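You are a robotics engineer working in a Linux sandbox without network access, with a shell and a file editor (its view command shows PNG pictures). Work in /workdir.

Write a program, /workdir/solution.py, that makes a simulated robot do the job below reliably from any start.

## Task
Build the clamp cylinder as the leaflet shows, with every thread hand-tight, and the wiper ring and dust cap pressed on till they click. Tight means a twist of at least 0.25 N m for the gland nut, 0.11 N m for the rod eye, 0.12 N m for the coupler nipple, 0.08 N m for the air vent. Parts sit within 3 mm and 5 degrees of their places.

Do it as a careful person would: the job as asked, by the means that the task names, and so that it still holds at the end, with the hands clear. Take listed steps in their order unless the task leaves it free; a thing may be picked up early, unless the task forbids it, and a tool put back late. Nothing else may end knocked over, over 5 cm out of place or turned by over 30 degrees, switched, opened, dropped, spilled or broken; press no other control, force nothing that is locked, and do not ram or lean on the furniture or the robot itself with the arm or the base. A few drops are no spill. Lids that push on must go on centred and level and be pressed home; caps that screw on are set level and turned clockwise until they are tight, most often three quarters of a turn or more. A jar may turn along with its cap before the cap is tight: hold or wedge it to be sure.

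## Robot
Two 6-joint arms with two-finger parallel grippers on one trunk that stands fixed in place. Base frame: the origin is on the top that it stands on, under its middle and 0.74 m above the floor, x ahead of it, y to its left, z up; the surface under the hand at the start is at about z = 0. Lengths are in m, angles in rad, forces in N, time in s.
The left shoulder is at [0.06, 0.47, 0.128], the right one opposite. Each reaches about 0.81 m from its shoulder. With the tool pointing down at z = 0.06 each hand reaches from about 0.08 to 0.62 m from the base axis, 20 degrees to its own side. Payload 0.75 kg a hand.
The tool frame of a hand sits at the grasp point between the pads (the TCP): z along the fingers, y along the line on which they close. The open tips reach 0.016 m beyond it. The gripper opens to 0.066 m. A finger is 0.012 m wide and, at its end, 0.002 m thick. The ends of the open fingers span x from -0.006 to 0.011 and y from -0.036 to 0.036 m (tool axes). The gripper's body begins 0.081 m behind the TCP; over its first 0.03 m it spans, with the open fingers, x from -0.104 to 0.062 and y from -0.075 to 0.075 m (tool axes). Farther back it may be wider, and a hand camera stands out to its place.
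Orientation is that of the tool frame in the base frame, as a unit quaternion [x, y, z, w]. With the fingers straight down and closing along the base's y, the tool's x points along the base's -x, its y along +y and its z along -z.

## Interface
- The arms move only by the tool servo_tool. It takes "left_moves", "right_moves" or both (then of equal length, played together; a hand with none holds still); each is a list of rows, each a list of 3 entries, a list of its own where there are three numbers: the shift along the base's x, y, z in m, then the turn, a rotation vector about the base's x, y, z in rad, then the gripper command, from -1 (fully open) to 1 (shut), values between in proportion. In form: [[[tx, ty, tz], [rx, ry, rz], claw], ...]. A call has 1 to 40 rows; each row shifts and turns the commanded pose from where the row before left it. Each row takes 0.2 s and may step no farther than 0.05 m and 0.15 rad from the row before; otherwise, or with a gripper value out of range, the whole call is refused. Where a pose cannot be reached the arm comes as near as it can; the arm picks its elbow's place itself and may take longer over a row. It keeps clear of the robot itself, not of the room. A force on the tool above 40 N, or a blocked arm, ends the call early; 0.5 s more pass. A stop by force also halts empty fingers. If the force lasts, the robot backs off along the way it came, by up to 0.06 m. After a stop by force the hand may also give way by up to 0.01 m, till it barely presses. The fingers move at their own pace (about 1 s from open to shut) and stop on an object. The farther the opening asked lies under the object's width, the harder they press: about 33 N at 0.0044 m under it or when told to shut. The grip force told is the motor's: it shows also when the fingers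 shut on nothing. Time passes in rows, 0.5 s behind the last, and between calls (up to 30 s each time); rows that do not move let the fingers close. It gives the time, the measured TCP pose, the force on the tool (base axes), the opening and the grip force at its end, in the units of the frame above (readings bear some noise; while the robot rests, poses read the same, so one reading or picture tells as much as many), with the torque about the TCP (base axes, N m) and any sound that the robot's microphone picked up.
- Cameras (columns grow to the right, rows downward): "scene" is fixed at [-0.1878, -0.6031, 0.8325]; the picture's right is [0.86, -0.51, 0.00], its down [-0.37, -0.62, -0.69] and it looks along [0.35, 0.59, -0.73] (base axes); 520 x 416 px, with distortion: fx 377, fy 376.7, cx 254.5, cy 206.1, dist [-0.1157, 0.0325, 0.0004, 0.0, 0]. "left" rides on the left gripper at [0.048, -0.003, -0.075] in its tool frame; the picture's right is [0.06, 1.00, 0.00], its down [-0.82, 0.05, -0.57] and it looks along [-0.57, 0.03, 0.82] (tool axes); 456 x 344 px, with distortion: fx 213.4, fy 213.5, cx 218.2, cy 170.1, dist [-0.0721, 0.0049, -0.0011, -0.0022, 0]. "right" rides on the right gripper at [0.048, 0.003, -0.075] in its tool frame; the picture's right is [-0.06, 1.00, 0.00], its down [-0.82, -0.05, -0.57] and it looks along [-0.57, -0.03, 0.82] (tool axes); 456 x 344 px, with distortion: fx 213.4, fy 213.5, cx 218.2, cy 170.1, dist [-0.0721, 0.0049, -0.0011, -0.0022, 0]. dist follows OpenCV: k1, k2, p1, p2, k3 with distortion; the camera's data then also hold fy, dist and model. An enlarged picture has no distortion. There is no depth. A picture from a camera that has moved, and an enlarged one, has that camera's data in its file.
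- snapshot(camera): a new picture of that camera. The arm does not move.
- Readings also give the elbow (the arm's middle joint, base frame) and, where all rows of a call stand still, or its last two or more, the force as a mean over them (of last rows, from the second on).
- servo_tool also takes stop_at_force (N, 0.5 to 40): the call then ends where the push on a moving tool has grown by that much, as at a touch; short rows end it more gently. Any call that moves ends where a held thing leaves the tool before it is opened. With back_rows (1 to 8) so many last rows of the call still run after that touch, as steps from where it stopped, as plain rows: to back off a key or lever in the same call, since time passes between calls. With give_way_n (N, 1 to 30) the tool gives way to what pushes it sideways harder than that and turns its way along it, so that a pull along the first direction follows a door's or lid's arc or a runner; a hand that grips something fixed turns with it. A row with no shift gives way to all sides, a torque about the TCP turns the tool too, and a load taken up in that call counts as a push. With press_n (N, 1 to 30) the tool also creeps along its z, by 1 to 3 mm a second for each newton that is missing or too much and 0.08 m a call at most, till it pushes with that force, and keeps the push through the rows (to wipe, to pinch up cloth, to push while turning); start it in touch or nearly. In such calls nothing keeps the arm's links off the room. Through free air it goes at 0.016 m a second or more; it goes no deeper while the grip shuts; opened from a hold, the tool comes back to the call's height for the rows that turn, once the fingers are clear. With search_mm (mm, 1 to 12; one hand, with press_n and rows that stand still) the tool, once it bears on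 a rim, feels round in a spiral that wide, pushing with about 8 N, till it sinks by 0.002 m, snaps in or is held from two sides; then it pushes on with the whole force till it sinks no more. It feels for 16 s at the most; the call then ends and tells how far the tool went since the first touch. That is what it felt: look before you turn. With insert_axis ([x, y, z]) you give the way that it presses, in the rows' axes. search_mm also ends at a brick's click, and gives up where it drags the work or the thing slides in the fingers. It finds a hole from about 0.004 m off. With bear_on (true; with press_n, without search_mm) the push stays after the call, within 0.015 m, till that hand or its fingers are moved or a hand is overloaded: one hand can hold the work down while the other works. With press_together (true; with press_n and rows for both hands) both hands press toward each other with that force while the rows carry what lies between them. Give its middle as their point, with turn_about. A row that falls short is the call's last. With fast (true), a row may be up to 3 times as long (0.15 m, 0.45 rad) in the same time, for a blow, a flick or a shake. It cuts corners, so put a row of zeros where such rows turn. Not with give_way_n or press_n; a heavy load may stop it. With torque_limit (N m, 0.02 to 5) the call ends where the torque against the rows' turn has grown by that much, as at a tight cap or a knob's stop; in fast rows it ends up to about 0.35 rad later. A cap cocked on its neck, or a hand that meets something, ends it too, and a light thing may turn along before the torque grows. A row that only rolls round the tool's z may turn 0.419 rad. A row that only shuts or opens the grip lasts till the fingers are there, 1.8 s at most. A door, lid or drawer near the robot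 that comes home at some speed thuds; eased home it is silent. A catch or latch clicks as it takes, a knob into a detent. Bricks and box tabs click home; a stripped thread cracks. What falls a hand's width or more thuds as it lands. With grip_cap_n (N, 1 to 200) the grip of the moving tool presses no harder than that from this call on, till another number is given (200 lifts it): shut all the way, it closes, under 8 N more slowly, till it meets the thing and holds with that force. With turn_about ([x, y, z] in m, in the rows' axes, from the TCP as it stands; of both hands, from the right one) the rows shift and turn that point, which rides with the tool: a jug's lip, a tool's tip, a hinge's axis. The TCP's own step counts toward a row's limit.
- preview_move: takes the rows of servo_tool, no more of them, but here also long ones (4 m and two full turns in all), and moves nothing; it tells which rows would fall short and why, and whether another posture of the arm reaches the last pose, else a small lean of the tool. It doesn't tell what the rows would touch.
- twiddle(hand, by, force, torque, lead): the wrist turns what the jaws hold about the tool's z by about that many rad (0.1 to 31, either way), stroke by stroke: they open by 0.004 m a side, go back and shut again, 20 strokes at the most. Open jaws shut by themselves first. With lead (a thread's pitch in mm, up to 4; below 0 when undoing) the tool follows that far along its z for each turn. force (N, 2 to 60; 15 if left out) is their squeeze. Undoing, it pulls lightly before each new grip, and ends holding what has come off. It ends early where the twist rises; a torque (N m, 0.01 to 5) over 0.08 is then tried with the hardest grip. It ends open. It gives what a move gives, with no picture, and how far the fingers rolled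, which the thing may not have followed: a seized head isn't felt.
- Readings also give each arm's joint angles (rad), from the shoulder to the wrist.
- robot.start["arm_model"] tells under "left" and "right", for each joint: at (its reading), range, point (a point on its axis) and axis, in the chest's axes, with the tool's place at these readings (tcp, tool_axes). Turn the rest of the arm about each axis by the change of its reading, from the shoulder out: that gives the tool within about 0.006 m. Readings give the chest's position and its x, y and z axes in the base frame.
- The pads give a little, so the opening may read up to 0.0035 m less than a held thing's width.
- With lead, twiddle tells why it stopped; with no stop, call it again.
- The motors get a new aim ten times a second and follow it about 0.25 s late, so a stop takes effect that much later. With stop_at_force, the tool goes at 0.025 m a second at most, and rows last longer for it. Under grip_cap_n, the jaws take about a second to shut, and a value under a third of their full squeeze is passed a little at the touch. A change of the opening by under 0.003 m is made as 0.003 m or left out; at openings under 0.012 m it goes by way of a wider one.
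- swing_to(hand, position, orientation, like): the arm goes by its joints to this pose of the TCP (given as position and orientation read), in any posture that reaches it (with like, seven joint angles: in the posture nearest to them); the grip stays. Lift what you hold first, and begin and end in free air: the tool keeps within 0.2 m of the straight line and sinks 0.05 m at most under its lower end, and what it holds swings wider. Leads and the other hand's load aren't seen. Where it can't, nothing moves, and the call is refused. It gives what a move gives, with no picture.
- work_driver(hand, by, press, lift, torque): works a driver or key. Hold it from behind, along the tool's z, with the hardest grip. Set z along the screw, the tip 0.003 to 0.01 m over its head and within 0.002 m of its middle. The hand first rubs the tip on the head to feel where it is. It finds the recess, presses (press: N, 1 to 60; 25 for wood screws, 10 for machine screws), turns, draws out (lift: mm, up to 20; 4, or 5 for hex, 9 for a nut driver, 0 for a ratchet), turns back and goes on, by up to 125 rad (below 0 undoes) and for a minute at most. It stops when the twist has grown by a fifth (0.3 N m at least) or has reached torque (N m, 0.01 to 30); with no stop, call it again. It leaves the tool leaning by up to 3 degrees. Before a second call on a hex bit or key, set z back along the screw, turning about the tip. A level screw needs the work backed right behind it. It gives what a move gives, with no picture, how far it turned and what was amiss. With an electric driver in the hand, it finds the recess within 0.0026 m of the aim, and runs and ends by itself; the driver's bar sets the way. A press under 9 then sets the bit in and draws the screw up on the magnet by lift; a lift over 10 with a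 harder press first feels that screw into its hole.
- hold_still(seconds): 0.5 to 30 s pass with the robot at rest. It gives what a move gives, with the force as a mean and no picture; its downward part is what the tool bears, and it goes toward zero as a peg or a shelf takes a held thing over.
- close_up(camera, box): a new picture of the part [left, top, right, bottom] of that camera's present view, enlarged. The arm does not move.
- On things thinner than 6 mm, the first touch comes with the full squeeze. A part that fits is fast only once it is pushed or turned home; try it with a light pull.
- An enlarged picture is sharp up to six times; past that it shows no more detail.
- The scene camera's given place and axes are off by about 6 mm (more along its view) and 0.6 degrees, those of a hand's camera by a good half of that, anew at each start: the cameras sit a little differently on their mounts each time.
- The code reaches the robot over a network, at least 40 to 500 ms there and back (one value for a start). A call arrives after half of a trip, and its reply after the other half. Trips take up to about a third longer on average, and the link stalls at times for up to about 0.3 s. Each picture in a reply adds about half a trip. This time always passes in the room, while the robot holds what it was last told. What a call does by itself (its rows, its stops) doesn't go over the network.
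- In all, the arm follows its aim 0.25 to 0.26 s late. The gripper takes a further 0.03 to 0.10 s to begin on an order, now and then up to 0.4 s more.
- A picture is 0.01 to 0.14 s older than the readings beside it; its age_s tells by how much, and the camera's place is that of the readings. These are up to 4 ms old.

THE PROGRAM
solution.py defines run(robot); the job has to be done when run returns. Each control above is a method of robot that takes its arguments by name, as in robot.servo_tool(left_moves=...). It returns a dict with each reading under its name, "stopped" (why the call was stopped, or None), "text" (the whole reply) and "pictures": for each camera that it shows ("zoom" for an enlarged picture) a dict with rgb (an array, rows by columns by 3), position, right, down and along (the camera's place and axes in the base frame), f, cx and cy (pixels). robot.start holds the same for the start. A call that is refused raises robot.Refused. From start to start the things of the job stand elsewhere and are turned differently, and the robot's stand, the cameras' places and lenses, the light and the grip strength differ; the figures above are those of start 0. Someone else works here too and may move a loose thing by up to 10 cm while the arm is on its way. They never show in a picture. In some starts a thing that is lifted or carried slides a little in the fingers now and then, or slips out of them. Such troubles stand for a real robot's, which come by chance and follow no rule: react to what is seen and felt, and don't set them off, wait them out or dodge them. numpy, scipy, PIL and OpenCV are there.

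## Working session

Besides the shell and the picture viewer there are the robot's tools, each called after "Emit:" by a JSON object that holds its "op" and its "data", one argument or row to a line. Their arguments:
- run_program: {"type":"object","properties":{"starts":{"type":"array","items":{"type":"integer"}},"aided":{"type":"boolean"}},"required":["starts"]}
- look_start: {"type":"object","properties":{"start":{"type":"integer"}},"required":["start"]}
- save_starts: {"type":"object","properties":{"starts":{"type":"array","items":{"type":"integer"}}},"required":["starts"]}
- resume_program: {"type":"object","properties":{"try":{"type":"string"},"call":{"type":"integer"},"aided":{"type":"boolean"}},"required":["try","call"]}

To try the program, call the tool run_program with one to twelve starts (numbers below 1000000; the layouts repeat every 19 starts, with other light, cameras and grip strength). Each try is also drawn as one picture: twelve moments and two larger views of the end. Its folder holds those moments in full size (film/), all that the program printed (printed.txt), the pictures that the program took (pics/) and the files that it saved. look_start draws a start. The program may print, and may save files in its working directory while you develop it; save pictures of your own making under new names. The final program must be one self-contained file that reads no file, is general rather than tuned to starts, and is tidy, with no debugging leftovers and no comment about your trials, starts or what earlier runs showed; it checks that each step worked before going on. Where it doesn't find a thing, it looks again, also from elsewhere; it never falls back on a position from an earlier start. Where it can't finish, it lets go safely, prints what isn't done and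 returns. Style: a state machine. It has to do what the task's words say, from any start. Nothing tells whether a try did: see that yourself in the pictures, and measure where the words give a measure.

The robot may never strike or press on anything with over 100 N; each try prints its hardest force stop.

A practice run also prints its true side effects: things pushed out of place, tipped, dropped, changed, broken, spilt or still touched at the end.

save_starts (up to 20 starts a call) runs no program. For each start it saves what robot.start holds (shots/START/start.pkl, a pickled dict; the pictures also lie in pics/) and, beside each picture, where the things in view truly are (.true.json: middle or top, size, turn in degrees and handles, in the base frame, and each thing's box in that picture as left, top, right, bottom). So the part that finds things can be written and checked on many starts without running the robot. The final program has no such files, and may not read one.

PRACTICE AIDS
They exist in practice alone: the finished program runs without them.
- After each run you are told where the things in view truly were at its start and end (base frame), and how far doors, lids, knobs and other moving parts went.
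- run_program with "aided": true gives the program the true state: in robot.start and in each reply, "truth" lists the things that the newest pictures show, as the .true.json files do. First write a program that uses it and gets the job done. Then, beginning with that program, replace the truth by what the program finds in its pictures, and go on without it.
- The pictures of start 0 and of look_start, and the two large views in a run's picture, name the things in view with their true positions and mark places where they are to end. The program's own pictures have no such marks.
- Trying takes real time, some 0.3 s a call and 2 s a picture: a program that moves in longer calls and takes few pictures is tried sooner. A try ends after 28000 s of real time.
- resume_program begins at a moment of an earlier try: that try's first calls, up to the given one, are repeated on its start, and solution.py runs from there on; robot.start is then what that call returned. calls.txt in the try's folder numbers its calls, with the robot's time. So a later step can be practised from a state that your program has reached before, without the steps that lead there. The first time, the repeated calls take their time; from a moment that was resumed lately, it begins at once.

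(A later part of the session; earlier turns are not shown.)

```bash
cd /workdir; ls -t dev | head -50; ls; ls runs 2>/dev/null | tail -5; cat dev/drive.py; cat dev/wrapper.py
```

```text
t65.py
t64.py
__pycache__
t63.py
sol.py
t62.py
t61.py
t60.py
src_088
final_088.py
drive.py
final_082.py
src_082
wrapper_holder.py
src_076
final_076.py
rep6.py
final_073.py
t57b.py
t58.py
t57.py
t56.py
wrapper_fumble_low.py
final_068.py
t55.py
fsum.py
src_before_C
t54.py
t53.py
t52.py
rep5.py
t51.py
t50.py
final_055.py
t40.py
t39.py
t38.py
t37.py
t24.py
t20.py
t36.py
t35.py
t34.py
r33.sh
t33.py
wrapper_fumble.py
wrapper.py
t32.py
harness.py
summ.py
build.py
dev
mont.py
pics
runs
shots
solution.py
src
start0
089_start604219
089_start777123
089_start918273
091_start918273
092_start918273
"""dev wrapper: logs, checkpoints"""
import sol,pickle,glob,traceback,time
from sol import *
from harness import *
import harness
STATES='survey choose pick set_down insert fasten press screw regrip let_go check recover stop align tamp stop_over put_back approach'.split()
class Halt(Exception): pass
CFG={'stop':None}
def instrument():
    spy(sol)
    F0=sol.Fit
    for nm in('measure_held','measure_mounted'):
        def mk(nm,m0):
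            def m(w,arm,part,*a,**k):
                fits=[]
                class F(F0):
                    def __init__(s,view,shape,guess,spread,others=(),*a,**k): F0.__init__(s,view,shape,guess,spread,others,*a,**k);s.o=others;fits.append(s)
                sol.Fit=F;old=part.local
                try: r=m0(w,arm,part,*a,**k)
                finally: sol.Fit=F0
                n=w.link.robot.n
                log('  ',n,nm[8:].upper(),part,bool(r>.25),'e',sorted([round(float(f.score),2) for f in fits])[::-1][:4],'n',[f.count for f in fits][:2],mm(part.local[:3,3]),'axis',mm(part.local[:3,2]),'change',mm(difference(part.local,old)),'of',len(fits))
                if fits: shot(fits[-1].view,[part.body],f"{n:04d} {nm[8:]} {part}",fits[-1].o)
                return r
            return m
        setattr(sol.World,nm,mk(nm,getattr(sol.World,nm)))
    for nm in STATES:
        if not hasattr(sol.Job,nm): continue
        def mk(nm,m0):
            def m(job):
                w=job.world;p=job.todo[0] if job.todo and nm=="choose" else job.part
                log(f"== {nm} {p} call {w.link.robot.n} t{w.link.last['time']:.0f}",'' if p is None or p.pose is None else f'{mm(p.pose[:3,3])} tilt {np.degrees(angle_between(p.pose[:3,2],Z)):.1f}')
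                if nm in('choose','approach','fasten','stop_over') or CFG.get('all'):
                    r=w.link.robot;w.link.robot=None;pickle.dump((r.n,job,nm),open(f"ck_{r.n:04d}_{nm}_{p.name.split()[-1] if p else ''}.pkl",'wb'));w.link.robot=r
                if CFG['stop'] and CFG['stop'](job,nm): raise Halt
                t=time.process_time()
                try: r=m0(job)
                except Trouble as e: log('!! TROUBLE',nm,e);raise
                if nm=='choose' and job.grasp and job.todo: g=job.grasp;log(f'   plan {g.arm.side} yaw {g.yaw:.2f} lean {g.lean} turn {g.turn:.1f} ease {g.ease:.2f} gap {mm(g.gap)} mounts {job.mounts} cpu {time.process_time()-t:.1f}')
                return r
            m.__name__=nm
            return m
        setattr(sol.Job,nm,mk(nm,getattr(sol.Job,nm)))
    s0=sol.Arm.settle
    def st(a,G,*x,**k):
        n=a.link.robot.n;m=difference(a.tool,G);r=s0(a,G,*x,**k);log('     settled',r,mm(m),'->',mm(difference(a.tool,G)),'in',a.link.robot.n-n);return r
    sol.Arm.settle=st
    l0=sol.Job.lower
    def lo(j,h,*a,**k):
        r=l0(j,h,*a,**k);b=j.world.base;log('     lower to',mm(h),r,mm((inverse(b.pose)@j.part.pose)[:3,3]-j.part.port));return r
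    sol.Job.lower=lo
def undo_test():
    t0=sol.Job.tighten;done=set()
    def t(j,options):
        r=t0(j,options);a=j.arm
        if r and j.part.name not in done:
            done.add(j.part.name);q0=a.q[5];T=[]
            while a.q[5]>q0-.16 and len(T)<30:
                a.roll(-.0125,.1,**options);T.append(f'{a.twist:.2f}@{(a.q[5]-q0)*1e3:.0f}')
            log('UNDO',j.part,' '.join(T));a.roll(.08,.05,**options);r=t0(j,options)
        return r
    sol.Job.tighten=t
def job_for(robot,ck=None):
    if ck is None: return Job(Logged(robot)),None
    run,n=ck.split('/')
    n,job,nm=pickle.load(open(sorted(glob.glob(f'/workdir/runs/{run}*/ck_{int(n):04d}*.pkl'))[0],'rb'))
    w=job.world;w.link.robot=Logged(robot);w.link.robot.n=n;w.link.last.update(robot.start)
    for p,new in zip(w.things,[Thing('cylinder body','grey'),Thing('fitting holder','wood')]+parts_in_order()):
        p.__dict__.update({k:v for k,v in new.__dict__.items() if k not in('spot','parent','local','last_seen','trust')})
    for k,v in dict(levels=[],efforts=0,gap=0.).items(): job.__dict__.setdefault(k,v)
    for t in w.things: t.shape=SHAPES[t.name]
    upgrade(job)
    return job,getattr(job,nm)
def drive(robot,ck=None,stop=None,then=None,pre=None):
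    instrument();CFG['stop']=stop
    job,state=job_for(robot,ck)
    if pre: state=pre(job) or state
    if state: job.state=state
    try: job.run()
    except Halt:
        CFG['stop']=None
        if then: then(job)
    return job
def fumble(robot,p=.5,only=None,most=3,skip=True):
    """stress test: let go of the load part-way through carries"""
    rng=np.random.default_rng(int(abs(robot.start['left_position'][0]*1e4+robot.start['right_ft_force'][0]*77+robot.start['pictures']['left']['f']*1e3)))
    g0=sol.World.go;f0=sol.Arm.follow;S={'w':None,'n':{}}
    def go(w,arm,goal):
        S['w']=w
        try: return g0(w,arm,goal)
        finally: S['w']=None
    def follow(arm,path,**o):
        w=S['w'];part=w and w.load(arm)
        if part and len(path)>6 and S['n'].get(part.name,0)<most and (only is None or part.name in only) and rng.random()<p*len(path)/20:
            S['n'][part.name]=S['n'].get(part.name,0)+1
            k=int(rng.integers(0,min(len(path)-3,34)));c0=arm.link.call;wide=float(np.clip(1-2*(arm.gap+12*MM)/OPEN,-1,1))
            def call(control,**a):
                for row in a[arm.side+'_moves'][k:]: row[2]=wide
                return c0(control,**a)
            at=carry(arm.tool_at(path[k])@part.local,part.centre)
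            log('FUMBLE',part,'row',k,'of',len(path),mm(at),'rel',mm(carry(inverse(w.base.pose),at)))
            arm.link.call=call
            try: f0(arm,path[:k+4],**o)
            finally: del arm.link.call
            arm.set_gap(0);S['job'].efforts=0;return 'fumbled'
        return f0(arm,path,**o)
    sol.World.go=go;sol.Arm.follow=follow
    c0=sol.Job.choose;s0=sol.Job.stop
    def choose(job): S['job']=job;return c0(job)
    def stop(job):
        r=s0(job)
        if skip and job.todo:
            p=job.todo.pop(0);log('SKIPPED',p);print('SKIPPED',p);job.efforts=0
            if p.pose is None: p.put_at(frame([0,0,-1]))
            if p.name in('piston rod','gland nut'): job.todo.clear()
            if p.name=='coupler nipple': job.todo.pop(0)
            return job.choose
    sol.Job.choose=choose;sol.Job.stop=stop
def upgrade(job):
    w=job.world
    if isinstance(w.leaflet,np.ndarray): w.leaflet=[(SHAPES['leaflet'],w.leaflet)]
    if 'part' not in job.__dict__ and job.todo: job.part=job.todo[0]
    job.planner.__dict__.setdefault('carried',[])
    if job.grasp: job.grasp.__dict__.setdefault('off',0.)
def fumble_low(robot):
    """stress test: let go of the load while it is being lowered past the first rim"""
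    rng=np.random.default_rng(int(abs(robot.start['left_position'][0]*1e4+robot.start['pictures']['left']['f']*1e3)))
    fumble(robot,0);S={'job':None,'at':{}};i0=sol.Job.insert;l0=sol.Arm.line
    def insert(job):
        S['job']=job
        try: return i0(job)
        finally: S['job']=None
    def line(arm,*a,**k):
        r=l0(arm,*a,**k);j=S['job']
        if j and not r:
            p=j.part;at=S['at'].setdefault(p.name,p.rims[0]+6*MM-rng.random()*min(40*MM,p.rims[0]-p.entry+4*MM))
            if j.height<at:
                S['at'][p.name]=-1;told=rng.random()<.7
                arm.set_gap(min(arm.gap+8*MM,OPEN));arm.lift(min(max(0,p.size[2]-p.waist+p.depth+2*MM),8*MM));arm.set_gap(0)
                log('FUMBLE',p,'row 0 rel',mm([j.height,arm.gap]),told);return 'fumbled' if told else None
        return r
    sol.Job.insert=insert;sol.Arm.line=line

sol.Spot.times_seen=2
def onto_holder(robot,edge=False):
    """stress test: drop each part on the holder after its first pick"""
    rng=np.random.default_rng(int(abs(robot.start['left_position'][0]*1e4+robot.start['pictures']['left']['f']*1e3)))
    fumble(robot,0);done={'piston rod'};p0=sol.Job.pick
    def pick(j):
        r=p0(j);w,a,p=j.world,j.arm,j.part
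        if p.name in done: return r
        at=rng.uniform(-1,1,3)*[40*MM,16*MM,0]
        if edge: k=int(rng.random()<.6);at[k]=np.sign(at[k])*([55*MM,26*MM][k]+rng.uniform(0,.2)*p.size.max())
        cell=carry(w.holder.pose,at);turn=j.grasp.turn;j.grasp.turn=0.;opts=[]
        for yaw in YAWS:
            t=j.planner.laying(j.grasp,p.local,cell,yaw);t=raised(t,26*MM-carry(t@p.local,p.points)[:,2].min())
            opts.append((j.planner.ease(a,t,(0,.02,.05),j.grasp.width+16*MM,j.planner.obstacles([p])),yaw,t))
        e,yaw,t=max(opts,key=lambda o:o[0]);j.grasp.turn=turn
        if e<-.6: return r
        done.add(p.name);w.reach(a,raised(t,25*MM));j.descend(t,(12*MM,2*MM));a.set_gap(j.grasp.width+16*MM)
        log('FUMBLE',p,'row 0 rel',mm(at));print('onto holder:',p);a.lift(60*MM);a.set_gap(0);j.efforts=0;raise Trouble('fumbled')
    sol.Job.pick=pick
import sys; sys.path.insert(0,'/workdir/dev')
from drive import *
def run(robot): drive(robot)
```

```bash
cd /workdir; cat src/65_world.py
```

```text
# ---------------------------------------------------------------- the table and all on it

# How high, and how near to its shoulder, the hand may go on its way across the table.
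LEVELS = [(height, 1) for height in (0, 0.07, 0.1, 0.13, 0.16, 0.19, 0.23, 0.3)] + [(0.3, 0.36), (1, 1)]


class World:
    """Knows where things are, looks for them, and moves the arms among them."""

    def __init__(self, robot):
        self.link = Link(robot)
        self.arms = [Arm(self.link, side) for side in ("left", "right")]
        self.base, self.holder = Thing("cylinder body", "grey"), Thing("fitting holder", "wood")
        self.parts = parts_in_order()
        self.things = [self.base, self.holder] + self.parts
        self.fixed = [(TRUNK, np.eye(4))] + [
            (ARM_FOOT, frame(arm.shoulder * [1, 1, 0])) for arm in self.arms]
        self.leaflet = []       # its body, once it is found
        self.sightings, self.working = [], None

    def bodies(self, without=()):
        """All that is known to stand about, the arms and what they hold left out."""
        return self.fixed + self.leaflet + [thing.body for thing in self.things if thing.pose is not None
                                            and thing not in without and thing.parent not in self.arms]

    def near(self, view, thing, pose):
        """The bodies that may hide a thing at some pose from a view."""
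        load = self.load(view.arm)
        found = [load.body] if load not in (None, thing) else []
        sight = np.linspace(carry(pose, thing.centre), view.pose[:3, 3], 15)
        for body in self.bodies([thing, self.holder] if self.floor(thing, pose) else [thing]):
            if clearance(sight, [body], 1.0) < thing.size.max() / 2 + 15 * MM:
                found.append(body)
        return found

    def lost(self):
        return [thing for thing in self.things if thing.spot is thing.parent is None]

    def astray(self, thing):
        """Whether a thing is a short part that was lost at some time, and so may have fallen anywhere."""
        return thing in self.parts and thing.last_seen is not None and not thing.slender

    def floor(self, thing, pose):
        """The height of what bears a thing at some pose: the table or the holder."""
        if not self.astray(thing) or thing.leans(pose) or not self.holder.spot:
            return 0.0
        below = np.r_[carry(pose, thing.centre)[:2], HOLDER_TOP / 2]
        return HOLDER_TOP * (gaps(below, [self.holder.body]) < 0)

    # looking

    def snapshot(self, arm):
        return View(self.link.call("snapshot", camera=arm.side)["pictures"][arm.side], arm)

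    def close_up(self, arm, points, margin):
        """An enlarged view of some points and a margin around them."""
        lens = arm.lens
        seen = carry(inverse(arm.tool @ arm.mount), points)
        slopes = seen[:, :2] / np.maximum(seen[:, 2:], 0.02)
        slopes = slopes * (1 + lens["dist"][0] * np.minimum((slopes ** 2).sum(1, keepdims=True), 2))
        pixels = slopes * lens["f"] + [lens["cx"], lens["cy"]]
        size = np.array(np.shape(lens["rgb"])[1::-1])
        span = np.ptp(pixels, axis=0) + 2 * margin * lens["f"] / max(seen[:, 2].mean(), 0.02)
        half = size / 2 * np.clip((span / size).max(), 1 / 6, 0.95)
        middle = np.clip((pixels.min(0) + pixels.max(0)) / 2, half, size - half)
        corners = [int(round(value)) for value in np.r_[middle - half, middle + half]]
        return View(self.link.call("close_up", camera=arm.side, box=corners)["pictures"]["zoom"], arm)

    def spread(self, arm):
        """How far a resting thing may seem to be from level and from the table."""
        count = len({tuple(s.q) for s in self.sightings if s.arm is arm})
        height, tilt = (1 * MM, 0.01) if count > 4 else (8 * MM, 0.05)
        return [5 * MM, 5 * MM, height, tilt, tilt, 0.15]

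    def note(self, thing, fit):
        """Takes in a fit of a thing on the table."""
        pose = raised(thing.levelled(fit.pose), self.floor(thing, fit.pose))
        doubt = 4 * MM + 5 * self.spread(fit.view.arm)[2]
        if thing.spot is None or thing.leans(pose) or thing.leans(thing.pose) \
                or norm((pose - thing.pose)[:3, 3]) > doubt or norm(difference(pose, thing.pose)[3:]) > 0.3:
            thing.put_at(pose)
            thing.trust = 0.0
        thing.trust = max(thing.trust, fit.quality)
        thing.spot.times_seen += 1
        if fit.score > 0.3 and not thing.leans(pose):
            self.sightings.append(Sighting(fit, thing.spot))

    def inspect(self, arm):
        """Takes a picture, follows the known things in it and looks for the lost ones."""
        view = self.snapshot(arm)
        table = cv2.morphologyEx((view.tint("table") > 0.7).astype(np.uint8), cv2.MORPH_OPEN,
                                 np.ones((7, 7), np.uint8))
        if not table.any():
            return view
        todo = cv2.fillConvexPoly(0 * table, cv2.convexHull(cv2.findNonZero(table)), 1) > 0
        held = [thing.body for thing in self.things if thing.parent is arm]
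        robot = view.fingers() + held + self.fixed + arm.bodies(view.q)[3:]
        todo &= ~grown(view.cover(robot), 5) & ~grown(view.cover(self.leaflet), 2)
        if self.holder.spot and any(self.astray(part) and part.trust <= SURE for part in self.parts):
            table |= view.cover([self.holder.body])
        noted = []
        for tint in TINTS:
            queue = blobs(todo & (view.tint(tint) > 0.5))
            while queue:
                pixels = queue.pop(0)
                mask = np.zeros_like(todo)
                mask[pixels[:, 1], pixels[:, 0]] = True
                if table[grown(mask, 7) & ~grown(mask, 3)].mean() < 0.3 \
                        or np.percentile(view.tint(tint)[mask], 80) < 0.9:
                    continue
                thing, fit = self.identify(view, tint, pixels, noted)
                if thing:
                    noted.append(thing)
                    self.note(thing, fit)
                    todo &= ~grown(view.cover([(thing.shape, fit.pose)]), 2)
                    queue += blobs(mask & todo)
        calibrate(self.arms, self.sightings, 5)
        return view

    def identify(self, view, tint, pixels, noted):
        """Which thing a patch of some tint shows, and its fit."""
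        centre, reach = pixels.mean(0), np.ptp(pixels, axis=0).max() / 3 + 3
        spread, likely = self.spread(view.arm), []
        if unit(view.rays(centre))[2] > -0.6:
            return None, None
        for thing in self.things:
            if thing.tint == tint and thing not in noted and thing.parent is None:
                area = view.cover([(thing.shape, next(thing.ways_to_rest(view, centre)))]).sum()
                if (0.15 if thing.clarity[0] < 0.7 else 0.3) < len(pixels) / max(area, 1) < 3:
                    likely.append(thing)
        for thing in likely:
            if thing.trust > SURE:
                shift = view.on_level(centre, thing.middle[2]) - thing.middle
                if norm(shift) < 5 * spread[2] + thing.size.max() / 2:
                    fit = match(view, thing, [frame(shift) @ thing.pose, thing.pose], reach, spread,
                                self.near(view, thing, thing.pose))
                    if fit and fit.quality > 0.62:
                        return thing, fit
        if all(thing.trust > SURE for thing in likely):
            return None, None
        wide = any(thing.slender and thing.may_lean and thing.trust <= SURE for thing in likely)
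        close = self.close_up(view.arm, view.on_level(pixels, 0.02), (100 if wide else 15) * MM)
        best, least = (None, None), 0.7
        for thing, floor in itertools.product(likely, (0, HOLDER_TOP)):
            guesses = [pose for pose in thing.ways_to_rest(view, centre, floor)
                       if self.floor(thing, pose) == floor]
            fit = guesses and match(close, thing, guesses, reach * close.f / view.f, spread,
                                    self.near(close, thing, guesses[0]))
            if fit and self.floor(thing, fit.pose) == floor:
                unhidden = len(close.outline(thing.shape, fit.pose)[0])
                fit.quality *= min(1, fit.count / max(100, 0.8 * unhidden)) ** 0.5
                if self.astray(thing) and self.base.spot:       # it cannot lie within the body
                    sunk = -clearance(carry(fit.pose, thing.points), [self.base.body])
                    fit.quality -= 100 * max(0, sunk - 2 * MM)
                if fit.quality > least:
                    best, least = (thing, fit), fit.quality
        thing, fit = best
        if thing and thing.spot:    # only a better fit shows that a thing is somewhere else
            there = norm(carry(fit.pose, thing.centre) - thing.middle) < 0.06
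            if fit.quality <= (min(thing.trust, SURE) if there else thing.trust):
                return None, None
        return best

    def measure(self, arm, thing):
        """Takes a close look at a thing on the table; tells whether it is still there."""
        view = self.close_up(arm, carry(thing.pose, thing.points), 8 * MM)
        guesses = [thing.pose @ twist for twist in thing.twists]
        fit = match(view, thing, guesses, 6 * MM / view.pixel_size(thing.middle), self.spread(arm),
                    self.near(view, thing, thing.pose), [thing.pose])
        if fit is None or fit.quality < 0.55:
            return False
        self.note(thing, fit)
        calibrate(self.arms, self.sightings)
        return True

    def measure_held(self, arm, part):
        """Finds how a part sits in the fingers, where it may have slid; tells whether it shows clearly."""
        view = self.close_up(arm, carry(part.pose, part.points), 10 * MM)
        depths = np.arange(-4, max(12, part.size[2] / MM / 3), 4)
        down = np.arctan2(-view.tool[2, 0], -view.tool[2, 2])
        ways = [0] + [down] * int(abs(down) > 0.4)      # along the fingers, or as it would fall
        slides = sorted(grid((0, 4, -4), depths, (0, 0.3, -0.3, 0.6, -0.6), ways),
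                        key=lambda slide: norm(slide * [1, 1 / len(depths), 25, 0]))
        guesses = [view.tool @ frame(rot(Y * way) @ [x * MM, 0, z * MM] + Z * TIP, rot(Y * turn))
                   @ frame(-Z * TIP) @ part.local @ twist
                   for x, z, turn, way in slides if z > 0 or not way for twist in part.twists]
        fit = best_fit(view, part.shape, guesses, [2 * MM, MM, 2 * MM, 0.03, 0.1, 0.1],
                       self.near(view, part, part.pose), 0.6 + 0.015 * len(depths), view.tool[:3, :3])
        if fit.score > 0.25:
            part.local = inverse(view.tool) @ fit.pose
        return fit.score > 0.38

    def measure_mounted(self, arm, part):
        """Finds a part near its seat, else on its way or cocked on a rim; tells whether it shows."""
        yaw, clarity, above = heading(part.local[:3, 0]), part.clarity.min(), part.entry + 5 * MM
        turns = sorted(np.arange(-PI, PI, PI / 24), key=abs)[:48 // part.flats if part.flats else 1]
        low = grid(np.r_[min(part.local[2, 3], above), np.arange(part.seat, above, 4 * MM)], [0], [0])
        high = np.vstack([grid(np.r_[part.rims - 5 * MM, part.rims], np.arange(6) * PI / 3, [0.33]),
                          grid(np.arange(above, part.rims[0], 4 * MM), [0], [0])])
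        for ways, slack, enough, least in (
                (low, 1, 0.65, 0.55 * clarity),
                (high, 1, 0.8, 0.76 * clarity) if part.sinks else (high, 5, 1.2, 0.43)):
            guesses = [self.base.pose @ frame(part.port + Z * height, rot(rot(Z * side) @ X * tilt))
                       @ spin(yaw + turn) for turn in turns for height, side, tilt in ways]
            view = self.close_up(arm, np.vstack([carry(pose, part.points) for pose in guesses]), 8 * MM)
            spread = [slack * MM, slack * MM, 3 * MM, 0.02 * slack, 0.02 * slack, 0.2]
            fit = best_fit(view, part.shape, guesses, spread, self.near(view, part, part.pose), enough)
            if fit.score > least and fit.tinged(part.tint) > 0.3:
                part.local = inverse(self.base.pose) @ fit.pose
                return True
        return False

    def locate_leaflet(self, views):
        """Finds the leaflet as the patch of its size where no view shows the table."""
        xs, ys = np.arange(-0.1, 0.9, 4 * MM), np.arange(-0.75, 0.75, 4 * MM)
        cells = grid(xs, ys, [0.0])
        bare, shown = np.zeros(len(cells)), np.zeros(len(cells), bool)
        for view in views:
            pixels = view.project(cells)
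            inside = view.contains(pixels) & (unit(view.pose[:3, 3] - cells)[:, 2] > 0.4)
            u, v = pixels[inside].round().astype(int).T
            bare[inside] += view.tint("table")[v, u] > 0.7
            shown[inside] |= ~grown(view.cover(view.fingers()), 5)[v, u]
        bare = np.minimum(bare / 2, 1).reshape(len(xs), -1).astype(np.float32)
        offsets, best = square(0.26, 65), (-np.inf, None)
        for yaw in np.radians(np.arange(-130, -49, 2)):
            x, y = (offsets @ rot(Z * yaw)[:2, :2]).T
            foot = (abs(x) < 0.21) & (abs(y) < 0.096)
            rim = (abs(x) < 0.24) & (abs(y + 0.05) < 0.076) & ~foot
            kernel = (rim / rim.sum() - 4 * foot / foot.sum()).reshape(131, 131)
            merit = cv2.filter2D(bare, -1, kernel.astype(np.float32), borderType=cv2.BORDER_CONSTANT)
            if merit.max() > best[0]:
                best = merit.max(), frame(cells[merit.argmax()], rot(Z * yaw))
        self.leaflet = [(SHAPES["leaflet"], best[1])]

    def survey(self):
        """Looks over the whole table with both hands, which also calibrates them."""
        for arm in self.arms:
            arm.follow(arm.paced([arm.q, arm.aloft(arm.q[0], 0.28), arm.aloft(0, 0.25)], FAST))
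        cells, views = self.table_cells(), []
        for arm in self.arms:
            wanted = np.where(cells[:, 1] * np.sign(arm.shoulder[1]) > -0.1, 1, 0.15)
            tour = list(itertools.islice(self.outlooks(arm, cells, wanted), 9))
            while tour:
                self.go(arm, tour.pop(np.argmin([abs(q - arm.q).max() for q in tour])))
                views.append(self.inspect(arm))
        calibrate(self.arms, self.sightings, 5)
        self.locate_leaflet(views)

    def find(self, thing):
        """Looks for a lost or doubtful thing, first around where it was last seen, then everywhere."""
        cells = self.table_cells()
        last = thing.middle if thing.spot else np.zeros(3) if thing.last_seen is None else thing.last_seen
        nearby = np.exp(-(norm((cells - last)[:, :2], axis=1) / 0.15) ** 2)
        for wanted, count in ((nearby, 3), (np.ones(len(cells)), 9)):
            for arm in sorted(self.arms, key=lambda arm: norm(arm.shoulder - last)):
                for q in itertools.islice(self.outlooks(arm, cells, wanted), count):
                    self.go(arm, q)
                    self.inspect(arm)
                    if thing.trust > SURE:
                        return True
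                thing.may_lean = thing in self.parts and thing.last_seen is not None
        return thing.pose is not None

    def table_cells(self):
        cells = grid(np.arange(-0.06, 0.54, 0.03), np.arange(-0.57, 0.58, 0.03), [0.005])
        return cells[~hidden(cells, Z, [(shape, pose) for shape, pose in self.fixed[1:]])]

    def outlooks(self, arm, cells, wanted):
        """High postures, each chosen to show much of what the earlier ones did not."""
        view = View(arm.lens, arm)
        free, options, chosen = ~grown(view.cover(view.fingers()), 15), [], []
        screens, inward = self.bodies(), -np.sign(arm.shoulder[1])
        for waist, radius, yaw, tilt in grid(np.radians(np.arange(-15, 80, 15)), (0.2, 0.28, 0.36, 0.44),
                                             np.radians(np.arange(-150, 151, 30)), (-0.35, 0, 0.3)):
            view.q = arm.aloft(waist * inward, radius, yaw, tilt)
            if view.q is None or arm.room(view.q, PALM_SKIN, [WALLS]) < 0.02 \
                    or clearance(carry(view.tool, PALM_SKIN), self.fixed, 0.06) < 0.05:
                continue
            pixels, eye = view.project(cells), view.pose[:3, 3]
            shown = view.contains(pixels, 25) & (unit(eye - cells)[:, 2] > 0.75)
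            shown[shown] = free[tuple(pixels[shown, ::-1].astype(int).T)]
            options.append((view.q, eye, shown))
        while options:
            q = chosen[-1] if chosen else arm.q
            merits = [(wanted[shown] ** 2).sum() / (1 + 0.1 * abs(option - q).max())
                      * (1 + 0.4 * min([1.5] + [abs(option - old)[3:].max() for old in chosen]))
                      for option, _, shown in options]
            q, eye, shown = options.pop(np.argmax(merits))
            shown[shown] = ~hidden(cells[shown], eye, screens)
            wanted = np.where(shown, 0.4 * wanted, wanted)
            chosen.append(q)
            yield q

    # moving

    def load(self, arm):
        return next((thing for thing in self.things if thing.parent is arm), None)

    def obstacles(self, arm, without=()):
        others = [body for other in self.arms if other is not arm for body in other.bodies(other.q)]
        return self.bodies(without) + others + [WALLS]

    def room(self, arm, q, obstacles):
        """How much room the arm and its load have at a posture, up to 3 cm."""
        points, load = hand_skin(arm.gap), self.load(arm)
        if load:
            points = np.vstack([points, carry(load.local, load.points)])
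        floor = max([0] + [thing.size.max() for thing in self.lost()])
        if not self.leaflet or self.base.pose is None:
            floor = 0.265
        return min(arm.room(q, points, obstacles), carry(arm.tool_at(q), points)[:, 2].min() - floor)

    def detours(self, arm, start, goal):
        """The corners of ways between two postures that swerve, and may turn the hand halfway."""
        middle = arm.tool_at((start + goal) / 2)
        for distance, bearing in grid((0.07, 0.14), np.arange(6) * PI / 3):
            via = arm.solve(frame(rot(Z * bearing) @ X * distance) @ middle)
            if via is not None:
                yield [start, np.r_[via[:5], (start[5] + goal[5]) / 2], goal]
                if abs(goal[5] - start[5]) > 1:
                    yield [start, np.r_[via[:5], start[5]], np.r_[via[:5], goal[5]], goal]

    def route(self, arm, goal):
        """Joint vectors that lead to a goal with room to spare, by a short way; with a load, by a low one."""
        obstacles, load, options = self.obstacles(arm), self.load(arm), {}
        room = remembering(lambda q: self.room(arm, q, obstacles))
        place = remembering(lambda q: arm.tool_at(q)[:3, 3])

        def up_to(way, height, radius):
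            there = [place(q)[2] > height and norm((place(q) - arm.shoulder)[:2]) < radius for q in way]
            return way[:1 + np.argmax(there + [True])]

        def length(path):
            risks = [10 * place(q)[2] if load else 1 for q in path]
            steps = abs(np.diff(path, axis=0) * [2, 2, 2, 1, 1, 0.3]).max(1)
            return steps @ np.convolve(risks, [0.5, 0.5], "valid")

        ways = [arm.rising(q, 0.32, 0.26, room) for q in (arm.q, goal)]
        ends, best = min(room(way[0]) for way in ways), (np.inf, None)
        for height, radius in LEVELS:
            up, down = (up_to(way, height, radius) for way in ways)
            if (len(up), len(down), 0) not in options:
                detours = self.detours(arm, up[-1], down[-1]) if load and height < 0.2 else []
                for count, corners in enumerate([[up[-1], down[-1]], *detours]):
                    options[len(up), len(down), count] = length(up + corners + down[::-1]), up, corners, down
        for cost, up, corners, down in sorted(options.values(), key=lambda option: option[0]):
            if cost >= best[0]:
                break
            across = [q for a, b in zip(corners, corners[1:])
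                      for q in np.linspace(a, b, 3 + int(abs(b - a) @ [25, 25, 25, 10, 10, 6]))[1:]]
            least = min(2 * MM, ends - 1.5 * MM)
            needed = max(least, 0.03 - (best[0] - cost) / 150)
            if all(room(q) > least for q in up + down) \
                    and all(room(q) > needed for q in corners[1:] + across[::4] + across):
                cost += 150 * (0.03 - min(map(room, across)))
                cost += 1000 * max(0, min(8 * MM, ends) - min(map(room, up + across + down)))
                best = min(best, (cost, up + across[:-1] + down[::-1]), key=lambda option: option[0])
        if best[1] is None:
            raise Trouble("no free way for the arm")
        return best[1]

    def go(self, arm, goal):
        """Moves through free air to a posture, once the other arm is out of the way."""
        if self.working not in (None, arm):
            self.park(self.working)
        self.working = arm
        for _ in range(3):
            stop = arm.follow(arm.paced(self.route(arm, goal), FAST))
            if stop:
                raise Trouble(stop)
            if norm(difference(arm.tool, arm.tool_at(goal)) * [1, 1, 1, .2, .2, .2]) < 0.025:
                return
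        raise Trouble(f"the {arm.side} arm did not get there")

    def reach(self, arm, pose):
        q = arm.solve(pose, 0.03)
        if q is None:
            raise Trouble(f"out of the {arm.side} arm's reach")
        self.go(arm, q)

    def park(self, arm):
        self.go(arm, arm.aloft(0, 0.25))
```

```bash
cd /workdir; cat src/80_job.py
```

```text
# ---------------------------------------------------------------- the job

class Job:
    """The state machine.  A state is a method that returns the next state."""

    PATIENCE = 30       # grasps and troubles with one part before giving up
    HOVER = 36 * MM     # from this far above a grasp, the open hand can turn freely

    def __init__(self, robot):
        self.world = World(robot)
        self.planner = Planner(self.world)
        self.todo = list(self.world.parts)
        self.arm, self.part, self.grasp = self.world.arms[0], self.todo[0], None
        self.cell = None        # where on the table the part is to be set down
        self.yaw = 0.0          # the hand's yaw as it sets down or inserts the part
        self.gap = 0.0          # the fingers' opening when they last had the part for sure
        self.mounts = False     # whether the present grasp is meant to mount the part
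        self.levels = []        # the part's height each time the hand had it in its place
        self.fast = False       # whether the part has clicked or become tight
        self.efforts = self.tries = 0
        self.state = self.survey

    def run(self):
        while self.state:
            try:
                self.state = self.state()
            except Trouble as trouble:
                print(f"{self.state.__name__}: {trouble}")
                self.efforts += 8 if "force" in str(trouble) else 1
                if self.efforts < self.PATIENCE + 9:
                    self.state = self.recover
                else:
                    self.state = None if self.state == self.stop else self.stop
        print("Not done: " + ", ".join(map(str, self.todo)) if self.todo else "The cylinder is built.")

    @property
    def height(self):
        """How high the foot of the part is above the table."""
        return self.part.pose[2, 3]

    @property
    def skew(self):
        """How far the rod eye has to turn clockwise to lie along the body; 0 for other parts."""
        angle = heading((inverse(self.world.base.pose) @ self.part.pose)[:3, 0])
        return (angle + 0.05) % PI - 0.05 if self.part.flats == 2 else 0

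    @property
    def slipped(self):
        """Whether the fingers have closed further: on nothing, or on what the part goes over."""
        return self.arm.gap < self.gap - 4 * MM

    # states

    def survey(self):
        """Looks over the table, and again for each thing that has not been seen twice and clearly."""
        self.world.survey()
        for thing in self.world.things:
            if thing.trust <= SURE or thing.spot.times_seen < 2:
                thing.trust = min(thing.trust, SURE)
                self.world.find(thing)
        return self.choose

    def choose(self):
        """Finds the next part and plans how to take it."""
        if not self.todo or self.efforts >= self.PATIENCE:
            return self.stop
        self.efforts += 1
        self.part, self.fast, self.levels, self.tries = self.todo[0], False, [], 0
        self.locate(self.world.base)
        self.locate(self.part)
        self.grasp, self.mounts = self.planner.plan(self.part)
        if self.grasp is None:
            self.part.lose()
            raise Trouble(f"no way to take the {self.part}")
        self.arm, self.part = self.grasp.arm, self.grasp.part
        return self.pick

    def pick(self):
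        world, arm, part, grasp = self.world, self.arm, self.part, self.grasp
        self.planner.failed.append(grasp.tool)
        arm.aim_gap(grasp.gap)
        world.reach(arm, raised(grasp.tool, grasp.rise))
        self.look_at(part)
        moved = difference(part.pose, grasp.pose)
        if norm(moved[:3]) > 8 * MM or abs(moved[5]) > 0.2:
            self.planner.failed.pop()
            return self.choose
        self.grasp = Grasp(arm, part, part.pose, grasp.yaw + moved[5], grasp.lean, grasp.turn, grasp.off)
        self.grip(self.grasp)
        self.moved(arm.lift(40 * MM))
        slide = self.look_at_load()
        self.planner.failed.pop()
        if slide > 10 * MM and stands(grasp.pose):
            return self.put_back
        return self.approach if self.mounts else self.stop_over

    def stop_over(self):
        """Takes the part to a free place for another grasp, and turns it if need be."""
        planner, part = self.planner, self.part
        _, self.cell, self.yaw = planner.stopover(self.grasp, part.local, planner.fitters(part))
        if self.cell is None:
            planner.failed.append(self.grasp.tool)
            return self.put_back
        self.world.reach(self.arm, raised(self.laying(), 25 * MM))
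        return self.set_down

    def put_back(self):
        grasp = self.grasp
        grasp.turn, self.cell, self.yaw = 0.0, carry(grasp.pose, self.part.centre), grasp.yaw
        if norm((self.laying() - self.arm.tool)[:2, 3]) > 10 * MM:
            self.world.reach(self.arm, raised(self.laying(), 25 * MM))
        return self.set_down

    def set_down(self):
        """Lowers the part until the table bears it, and lets go."""
        planner, arm, part = self.planner, self.arm, self.part
        self.look_at_load()
        goal, stalls = self.laying(), 0
        if planner.ease(arm, goal, [0], arm.gap, planner.obstacles([part])) == -np.inf:
            goal = self.straight_down()     # it has swung in the fingers, and there is no room to right it
        planner.failed.append(goal)
        if self.descend(goal, (12 * MM, 5 * MM)):
            arm.settle(raised(goal, 4 * MM), aside=3 * MM)
        while not arm.borne and arm.tool[2, 3] > goal[2, 3] - 0.5 * MM \
                and stalls <= (arm.tool[2, 3] > goal[2, 3] + 1.5 * MM):
            before = arm.tool
            self.moved(arm.line(raised(before, -2 * MM)))
            stalls += arm.tool[2, 3] > before[2, 3] - 0.5 * MM
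        if arm.borne:
            arm.relax()
        part.put_at(part.levelled(part.pose))
        planner.carried += [] if self.grasp.turn else [part]
        arm.set_gap(self.grasp.width + 16 * MM)
        self.moved(arm.lift(Grasp(arm, part, part.pose, self.yaw, self.grasp.lean - self.grasp.turn).rise))
        self.look_at(part)
        planner.failed.pop()
        return self.choose

    def approach(self):
        """Brings the part over its place and measures both."""
        world, arm, part = self.world, self.arm, self.part
        self.locate(world.base)
        ease, self.yaw = self.planner.mounting(arm, part, part.local)
        if ease == -np.inf:
            return self.stop_over
        world.reach(arm, self.aim(part.rims[0] + 12 * MM))
        if self.look_at_load() > 8 * MM or not self.mounts:
            raise Trouble(f"the {part} has slid in the fingers")
        self.look_at(world.base)
        world.link.clicked = False
        return self.insert

    def insert(self):
        """Lowers the part past the rims on its way."""
        arm, part = self.arm, self.part
        for rim in part.rims:
            if self.height > rim + 2 * MM:
                self.lower(rim + 4 * MM)
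                arm.settle(self.aim(rim + 4 * MM), ahead=part.local[2, 3])
            if not self.lower(max(rim - 5 * MM, part.entry)) and self.height > rim - 1.5 * MM:
                arm.press(10, search_mm=4)
                arm.relax()
                if self.height > rim - 1.5 * MM:
                    raise Trouble(f"the {part} catches on its way")
        if not self.lower(part.entry) and part.slender and self.height > part.guided:
            raise Trouble(f"the {part} jams on its way")
        self.levels = [self.height]
        wobbles = norm(carry(part.local, [0 * Z, Z * part.waist])[:, :2], axis=1).max() > 2.5 * MM
        return self.let_go if part.torque and wobbles else self.fasten

    def fasten(self):
        if self.part.torque:
            return self.align if self.fast else self.screw
        return self.press if self.part.push or self.part.clicks or len(self.levels) > 1 else self.let_go

    def press(self):
        """Pushes the held part home, as hard as the fingers hold it.  One in the barrel is wriggled."""
        options = {"search_mm": 4} if self.part.sinks else {}
        self.push(20 if self.part.clicks else min(5 + 5 * len(self.levels), 25), **options)
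        return self.let_go

    def tamp(self):
        """Pushes a part that is not home yet from above, with the finger tips."""
        arm, part = self.arm, self.part
        grasp = self.planner.seated(arm, part)
        top = raised(grasp.tool, part.size[2] - part.waist + part.depth)
        self.hover(grasp)
        arm.set_gap(part.tips)
        if not (self.descend(top, [5 * MM]) and arm.settle(raised(top, 3 * MM), MM)):
            raise Trouble(f"the hand cannot get at the {part}")
        self.levels.append(self.height)
        self.push(30)
        if part.clicks:
            self.judge(self.world.link.clicked)
        self.world.base.may_have_slid()
        self.moved(arm.lift(20 * MM))
        arm.set_gap(part.width + 8 * MM)
        return self.check

    def screw(self):
        """One stroke of the hand: brisk while the seat is far, slow near it, and at last by feel.

        It presses where the thread has yet to catch, and where the rod would turn along.
        """
        arm, part = self.arm, self.part
        start, stop = arm.q[5], None
        end = start + self.planner.free_roll(arm, arm.q, 1) - 0.15
        near = start + (self.height - part.seat - 1.2 * MM) / part.pitch * 2 * PI
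        pressed = part.push or self.height > self.levels[0] - part.pitch
        while arm.q[5] < end - 0.1 and not stop:
            brisk = arm.q[5] < near - 0.3
            angle = (min(near, end) if brisk else end) - arm.q[5]
            options = {"press_n": max(3, part.push * (0.5 if brisk else 0.8))} if pressed else {}
            sink = 0 if pressed else angle / 2 / PI * part.pitch
            options["torque_limit"] = 0.08 + part.torque / 2
            stop = arm.roll(angle, 0.14 if brisk else 0.06, sink, **options)
        self.efforts += (arm.q[5] - start) / 2 / PI * part.pitch / (1.5 * MM)
        if stop and "torque" not in stop:
            raise Trouble(stop)
        if stop or part.push and arm.q[5] > near:
            self.judge(self.tighten())
        if pressed:
            arm.relax()
        return self.align if self.fast else self.let_go

    def align(self):
        """Turns the eye, and the rod with it, on until it lies along the body; it lags the hand a little."""
        if self.skew > 0.02:
            angle = min(self.skew + 0.02, self.planner.free_roll(self.arm, self.arm.q, 1))
            self.moved(self.arm.roll(angle, 0.1))
        return self.let_go

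    def let_go(self):
        arm, part, base = self.arm, self.part, self.world.base
        part.put_on(base, frame(part.port + Z * self.height, (inverse(base.pose) @ part.pose)[:3, :3]))
        base.may_have_slid()
        arm.set_gap(part.width + (16 if part.flats else 8) * MM)
        self.moved(arm.lift(self.HOVER))
        return self.check

    def check(self):
        """Looks whether the part is home.  If it may not be, the hand first turns back for a new grip."""
        world, arm, part = self.world, self.arm, self.part
        self.locate(world.base)
        self.hover(self.planner.seated(arm, part, part.torque and (not self.fast or self.skew > 0.05)))
        base_shows = world.measure(arm, world.base)
        if not world.measure_mounted(arm, part):
            missing = part if base_shows else world.base
            if missing is not part or not (part.sinks and self.levels):
                missing.lose()
                raise Trouble(f"the {missing} is not in its place")
            part.local = frame(Z * part.seat)
        self.fast |= part.clicks and world.link.clicked
        if self.height > part.seat + part.play:
            self.fast = False
        elif self.skew < 0.05 and (self.fast or not (part.torque or part.clicks)):
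            self.todo.pop(0)
            self.efforts, self.planner = 0, Planner(world)
            return self.choose
        self.efforts += 0.2 if part.torque else 2
        if self.efforts >= self.PATIENCE:
            return self.stop
        return self.tamp if part.tips and self.height < part.rims[0] - 8 * MM else self.regrip

    def regrip(self):
        """Takes the part anew where it sits, or where it has caught on its way."""
        grasp = self.planner.seated(self.arm, self.part)
        self.hover(grasp)
        self.grip(grasp)
        self.levels.append(self.height)
        if self.height < self.part.entry + 10 * MM:
            return self.fasten
        self.yaw = grasp.yaw
        self.look_at_load()
        return self.insert

    def recover(self):
        """Frees the hand after a trouble and sees what has become of the part."""
        world, arm = self.world, self.arm
        part = world.load(arm)
        if part and self.levels:
            return self.let_go
        if part and world.base.pose is not None:
            x, y, z = carry(inverse(world.base.pose), part.pose[:3, 3]) - part.port
            entered = z < max(part.entry + 2 * MM, part.rims[0] + 2 * MM if self.slipped else part.guided)
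            if np.hypot(x, y) < 15 * MM and entered:                # a pull might take the rod along
                self.levels = [part.entry]
                return self.let_go
            if np.hypot(x, y) < 25 * MM:
                if arm.gap < 5 * MM:                                # it may have fallen into its place
                    return self.let_go
                world.base.may_have_slid()
                self.moved(arm.lift(max(part.rims[0] - z, 0) + 5 * MM))
        if part and arm.gap > 5 * MM:
            self.moved(arm.lift(15 * MM))
            return self.approach if self.mounts and self.efforts % 4 and self.efforts < self.PATIENCE \
                else self.stop_over
        if part:
            part.lose()
        arm.set_gap(arm.gap + 16 * MM * (arm.claw > 0))
        self.moved(arm.lift(30 * MM))
        return self.check if self.part in self.todo and self.part.parent is world.base else self.choose

    def stop(self):
        """Puts down what the hand still holds, and takes the hand clear."""
        arm, part = self.arm, self.world.load(self.arm)
        if part:
            arm.line(self.straight_down(), stop_at_force=12)
            part.put_at(part.pose)
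            arm.set_gap(OPEN)
            arm.lift(50 * MM)
        self.world.park(arm)

    # what the states share

    def moved(self, stop):
        if stop:
            raise Trouble(stop)

    def locate(self, thing):
        if thing.pose is None and not self.world.find(thing):
            self.efforts += 3
            if thing is self.part:      # it may have fallen into its place
                thing.put_on(self.world.base, frame(thing.port + Z * thing.entry))
            raise Trouble(f"the {thing} is nowhere to be seen")

    def look_at(self, thing):
        if not self.world.measure(self.arm, thing):
            thing.lose()
            raise Trouble(f"the {thing} is not where it was")

    def look_at_load(self):
        """Measures the held part; tells how far its foot has slid."""
        if self.arm.gap < 5 * MM:
            raise Trouble(f"the {self.part} is not in the fingers")
        self.gap, before = self.arm.gap, self.part.local
        self.mounts &= self.world.measure_held(self.arm, self.part)
        return norm((self.part.local - before)[:3, 3])

    def hover(self, grasp):
        """Brings the hand over a grasp, by a mere turn where that will do."""
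        arm, goal = self.arm, raised(grasp.tool, self.HOVER)
        angle = arm.solve(grasp.tool)[5] - arm.q[5]
        free = self.planner.free_roll(arm, arm.q, np.sign(angle))
        if norm((arm.tool - goal)[:3, 3]) > 12 * MM or abs(angle) > free + 0.2:
            self.world.reach(arm, goal)
        elif abs(angle) > 0.15:
            self.moved(arm.roll(angle, 0.4))

    def descend(self, goal, heights):
        """Lowers the hand in stages to some heights above a pose; tells whether it still hangs free."""
        for height in heights:
            for _ in range(2):
                self.moved(self.arm.line(raised(goal, height)))
                if self.arm.borne:
                    return False
                if self.arm.tool[2, 3] < goal[2, 3] + height + 8 * MM:
                    break
            else:
                raise Trouble("something is in the hand's way")
        return True

    def grip(self, grasp):
        arm, part = self.arm, self.part
        stages = [height for height in (14 * MM, 5 * MM) if height < arm.tool[2, 3] - grasp.tool[2, 3]]
        aside = 1.2 * MM if part.torque and stands(part.pose) or part.parent else 2 * MM
        if not (self.descend(grasp.tool, stages)
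                and arm.settle(grasp.tool, aside, 1.2 * MM if grasp.tool[2, 3] < 22 * MM else aside)):
            raise Trouble(f"the hand cannot get at the {part}")
        arm.set_gap(0, grip_cap_n=part.squeeze)
        if abs(arm.gap - grasp.width + 1.5 * MM) > 5 * MM:
            raise Trouble(f"the fingers did not close on the {part}")
        self.gap, local = arm.gap, inverse(arm.tool) @ part.pose
        part.put_on(arm, frame(-Y * np.mean(part.between_pads(local))) @ local)

    def laying(self):
        return self.planner.laying(self.grasp, self.part.local, self.cell, self.yaw)

    def straight_down(self):
        """The tool's pose, right below it, at which the held part meets the table."""
        return raised(self.arm.tool, -carry(self.part.pose, self.part.points)[:, 2].min())

    def aim(self, height):
        return self.planner.over_port(self.part, self.part.local, self.yaw, height)

    def lower(self, height):
        """Lowers the held part in short stages; tells whether it got that far."""
        stalls = 0
        while self.height > height + 1.2 * MM and stalls < 2:
            before = self.height
            way = min(before - height, 14 * MM)
            self.moved(self.arm.line(self.aim(before - way), 4 * MM))
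            if self.slipped:
                raise Trouble(f"the {self.part} has slipped from the fingers")
            stalls = stalls + 1 if before - self.height < 0.3 * way else 0
        return stalls < 2

    def judge(self, fast):
        """Takes in how a full effort ended.  After many at its seat, a part is as fast as it gets."""
        self.tries += self.levels[-1] < self.part.seat + (2 if self.part.clicks else 1) * MM
        self.fast = fast or self.tries > 3
        if self.fast and not fast:
            print(f"The {self.part} is at its seat, but it is not sure to be fast.")

    def push(self, most, **options):
        """Pushes harder and harder, up to some force or until it clicks."""
        for force in range(10, most + 1, 5):
            stop = self.arm.press(force, **options)
            if self.part.clicks and self.world.link.clicked or stop and not options:
                break
        self.arm.relax()

    def tighten(self):
        """Turns on in small steps, to well over the twist asked if the fingers hold; tells if it is tight."""
        arm, part, twists = self.arm, self.part, [0.0]
        for push in np.linspace(1, 1.4, 13) * part.push:
            if arm.roll(0.02, 0.1, **({"press_n": push} if push else {})):
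                break
            twists.append(arm.twist)
            if min(twists[-2] + 0.08, twists[-1]) > 1.7 * part.torque + WRIST_FRICTION + 0.04:
                break
        return np.convolve(twists, [0.5, 0.5]).max() > 1.3 * part.torque + WRIST_FRICTION


def run(robot):
    Job(robot).run()
```

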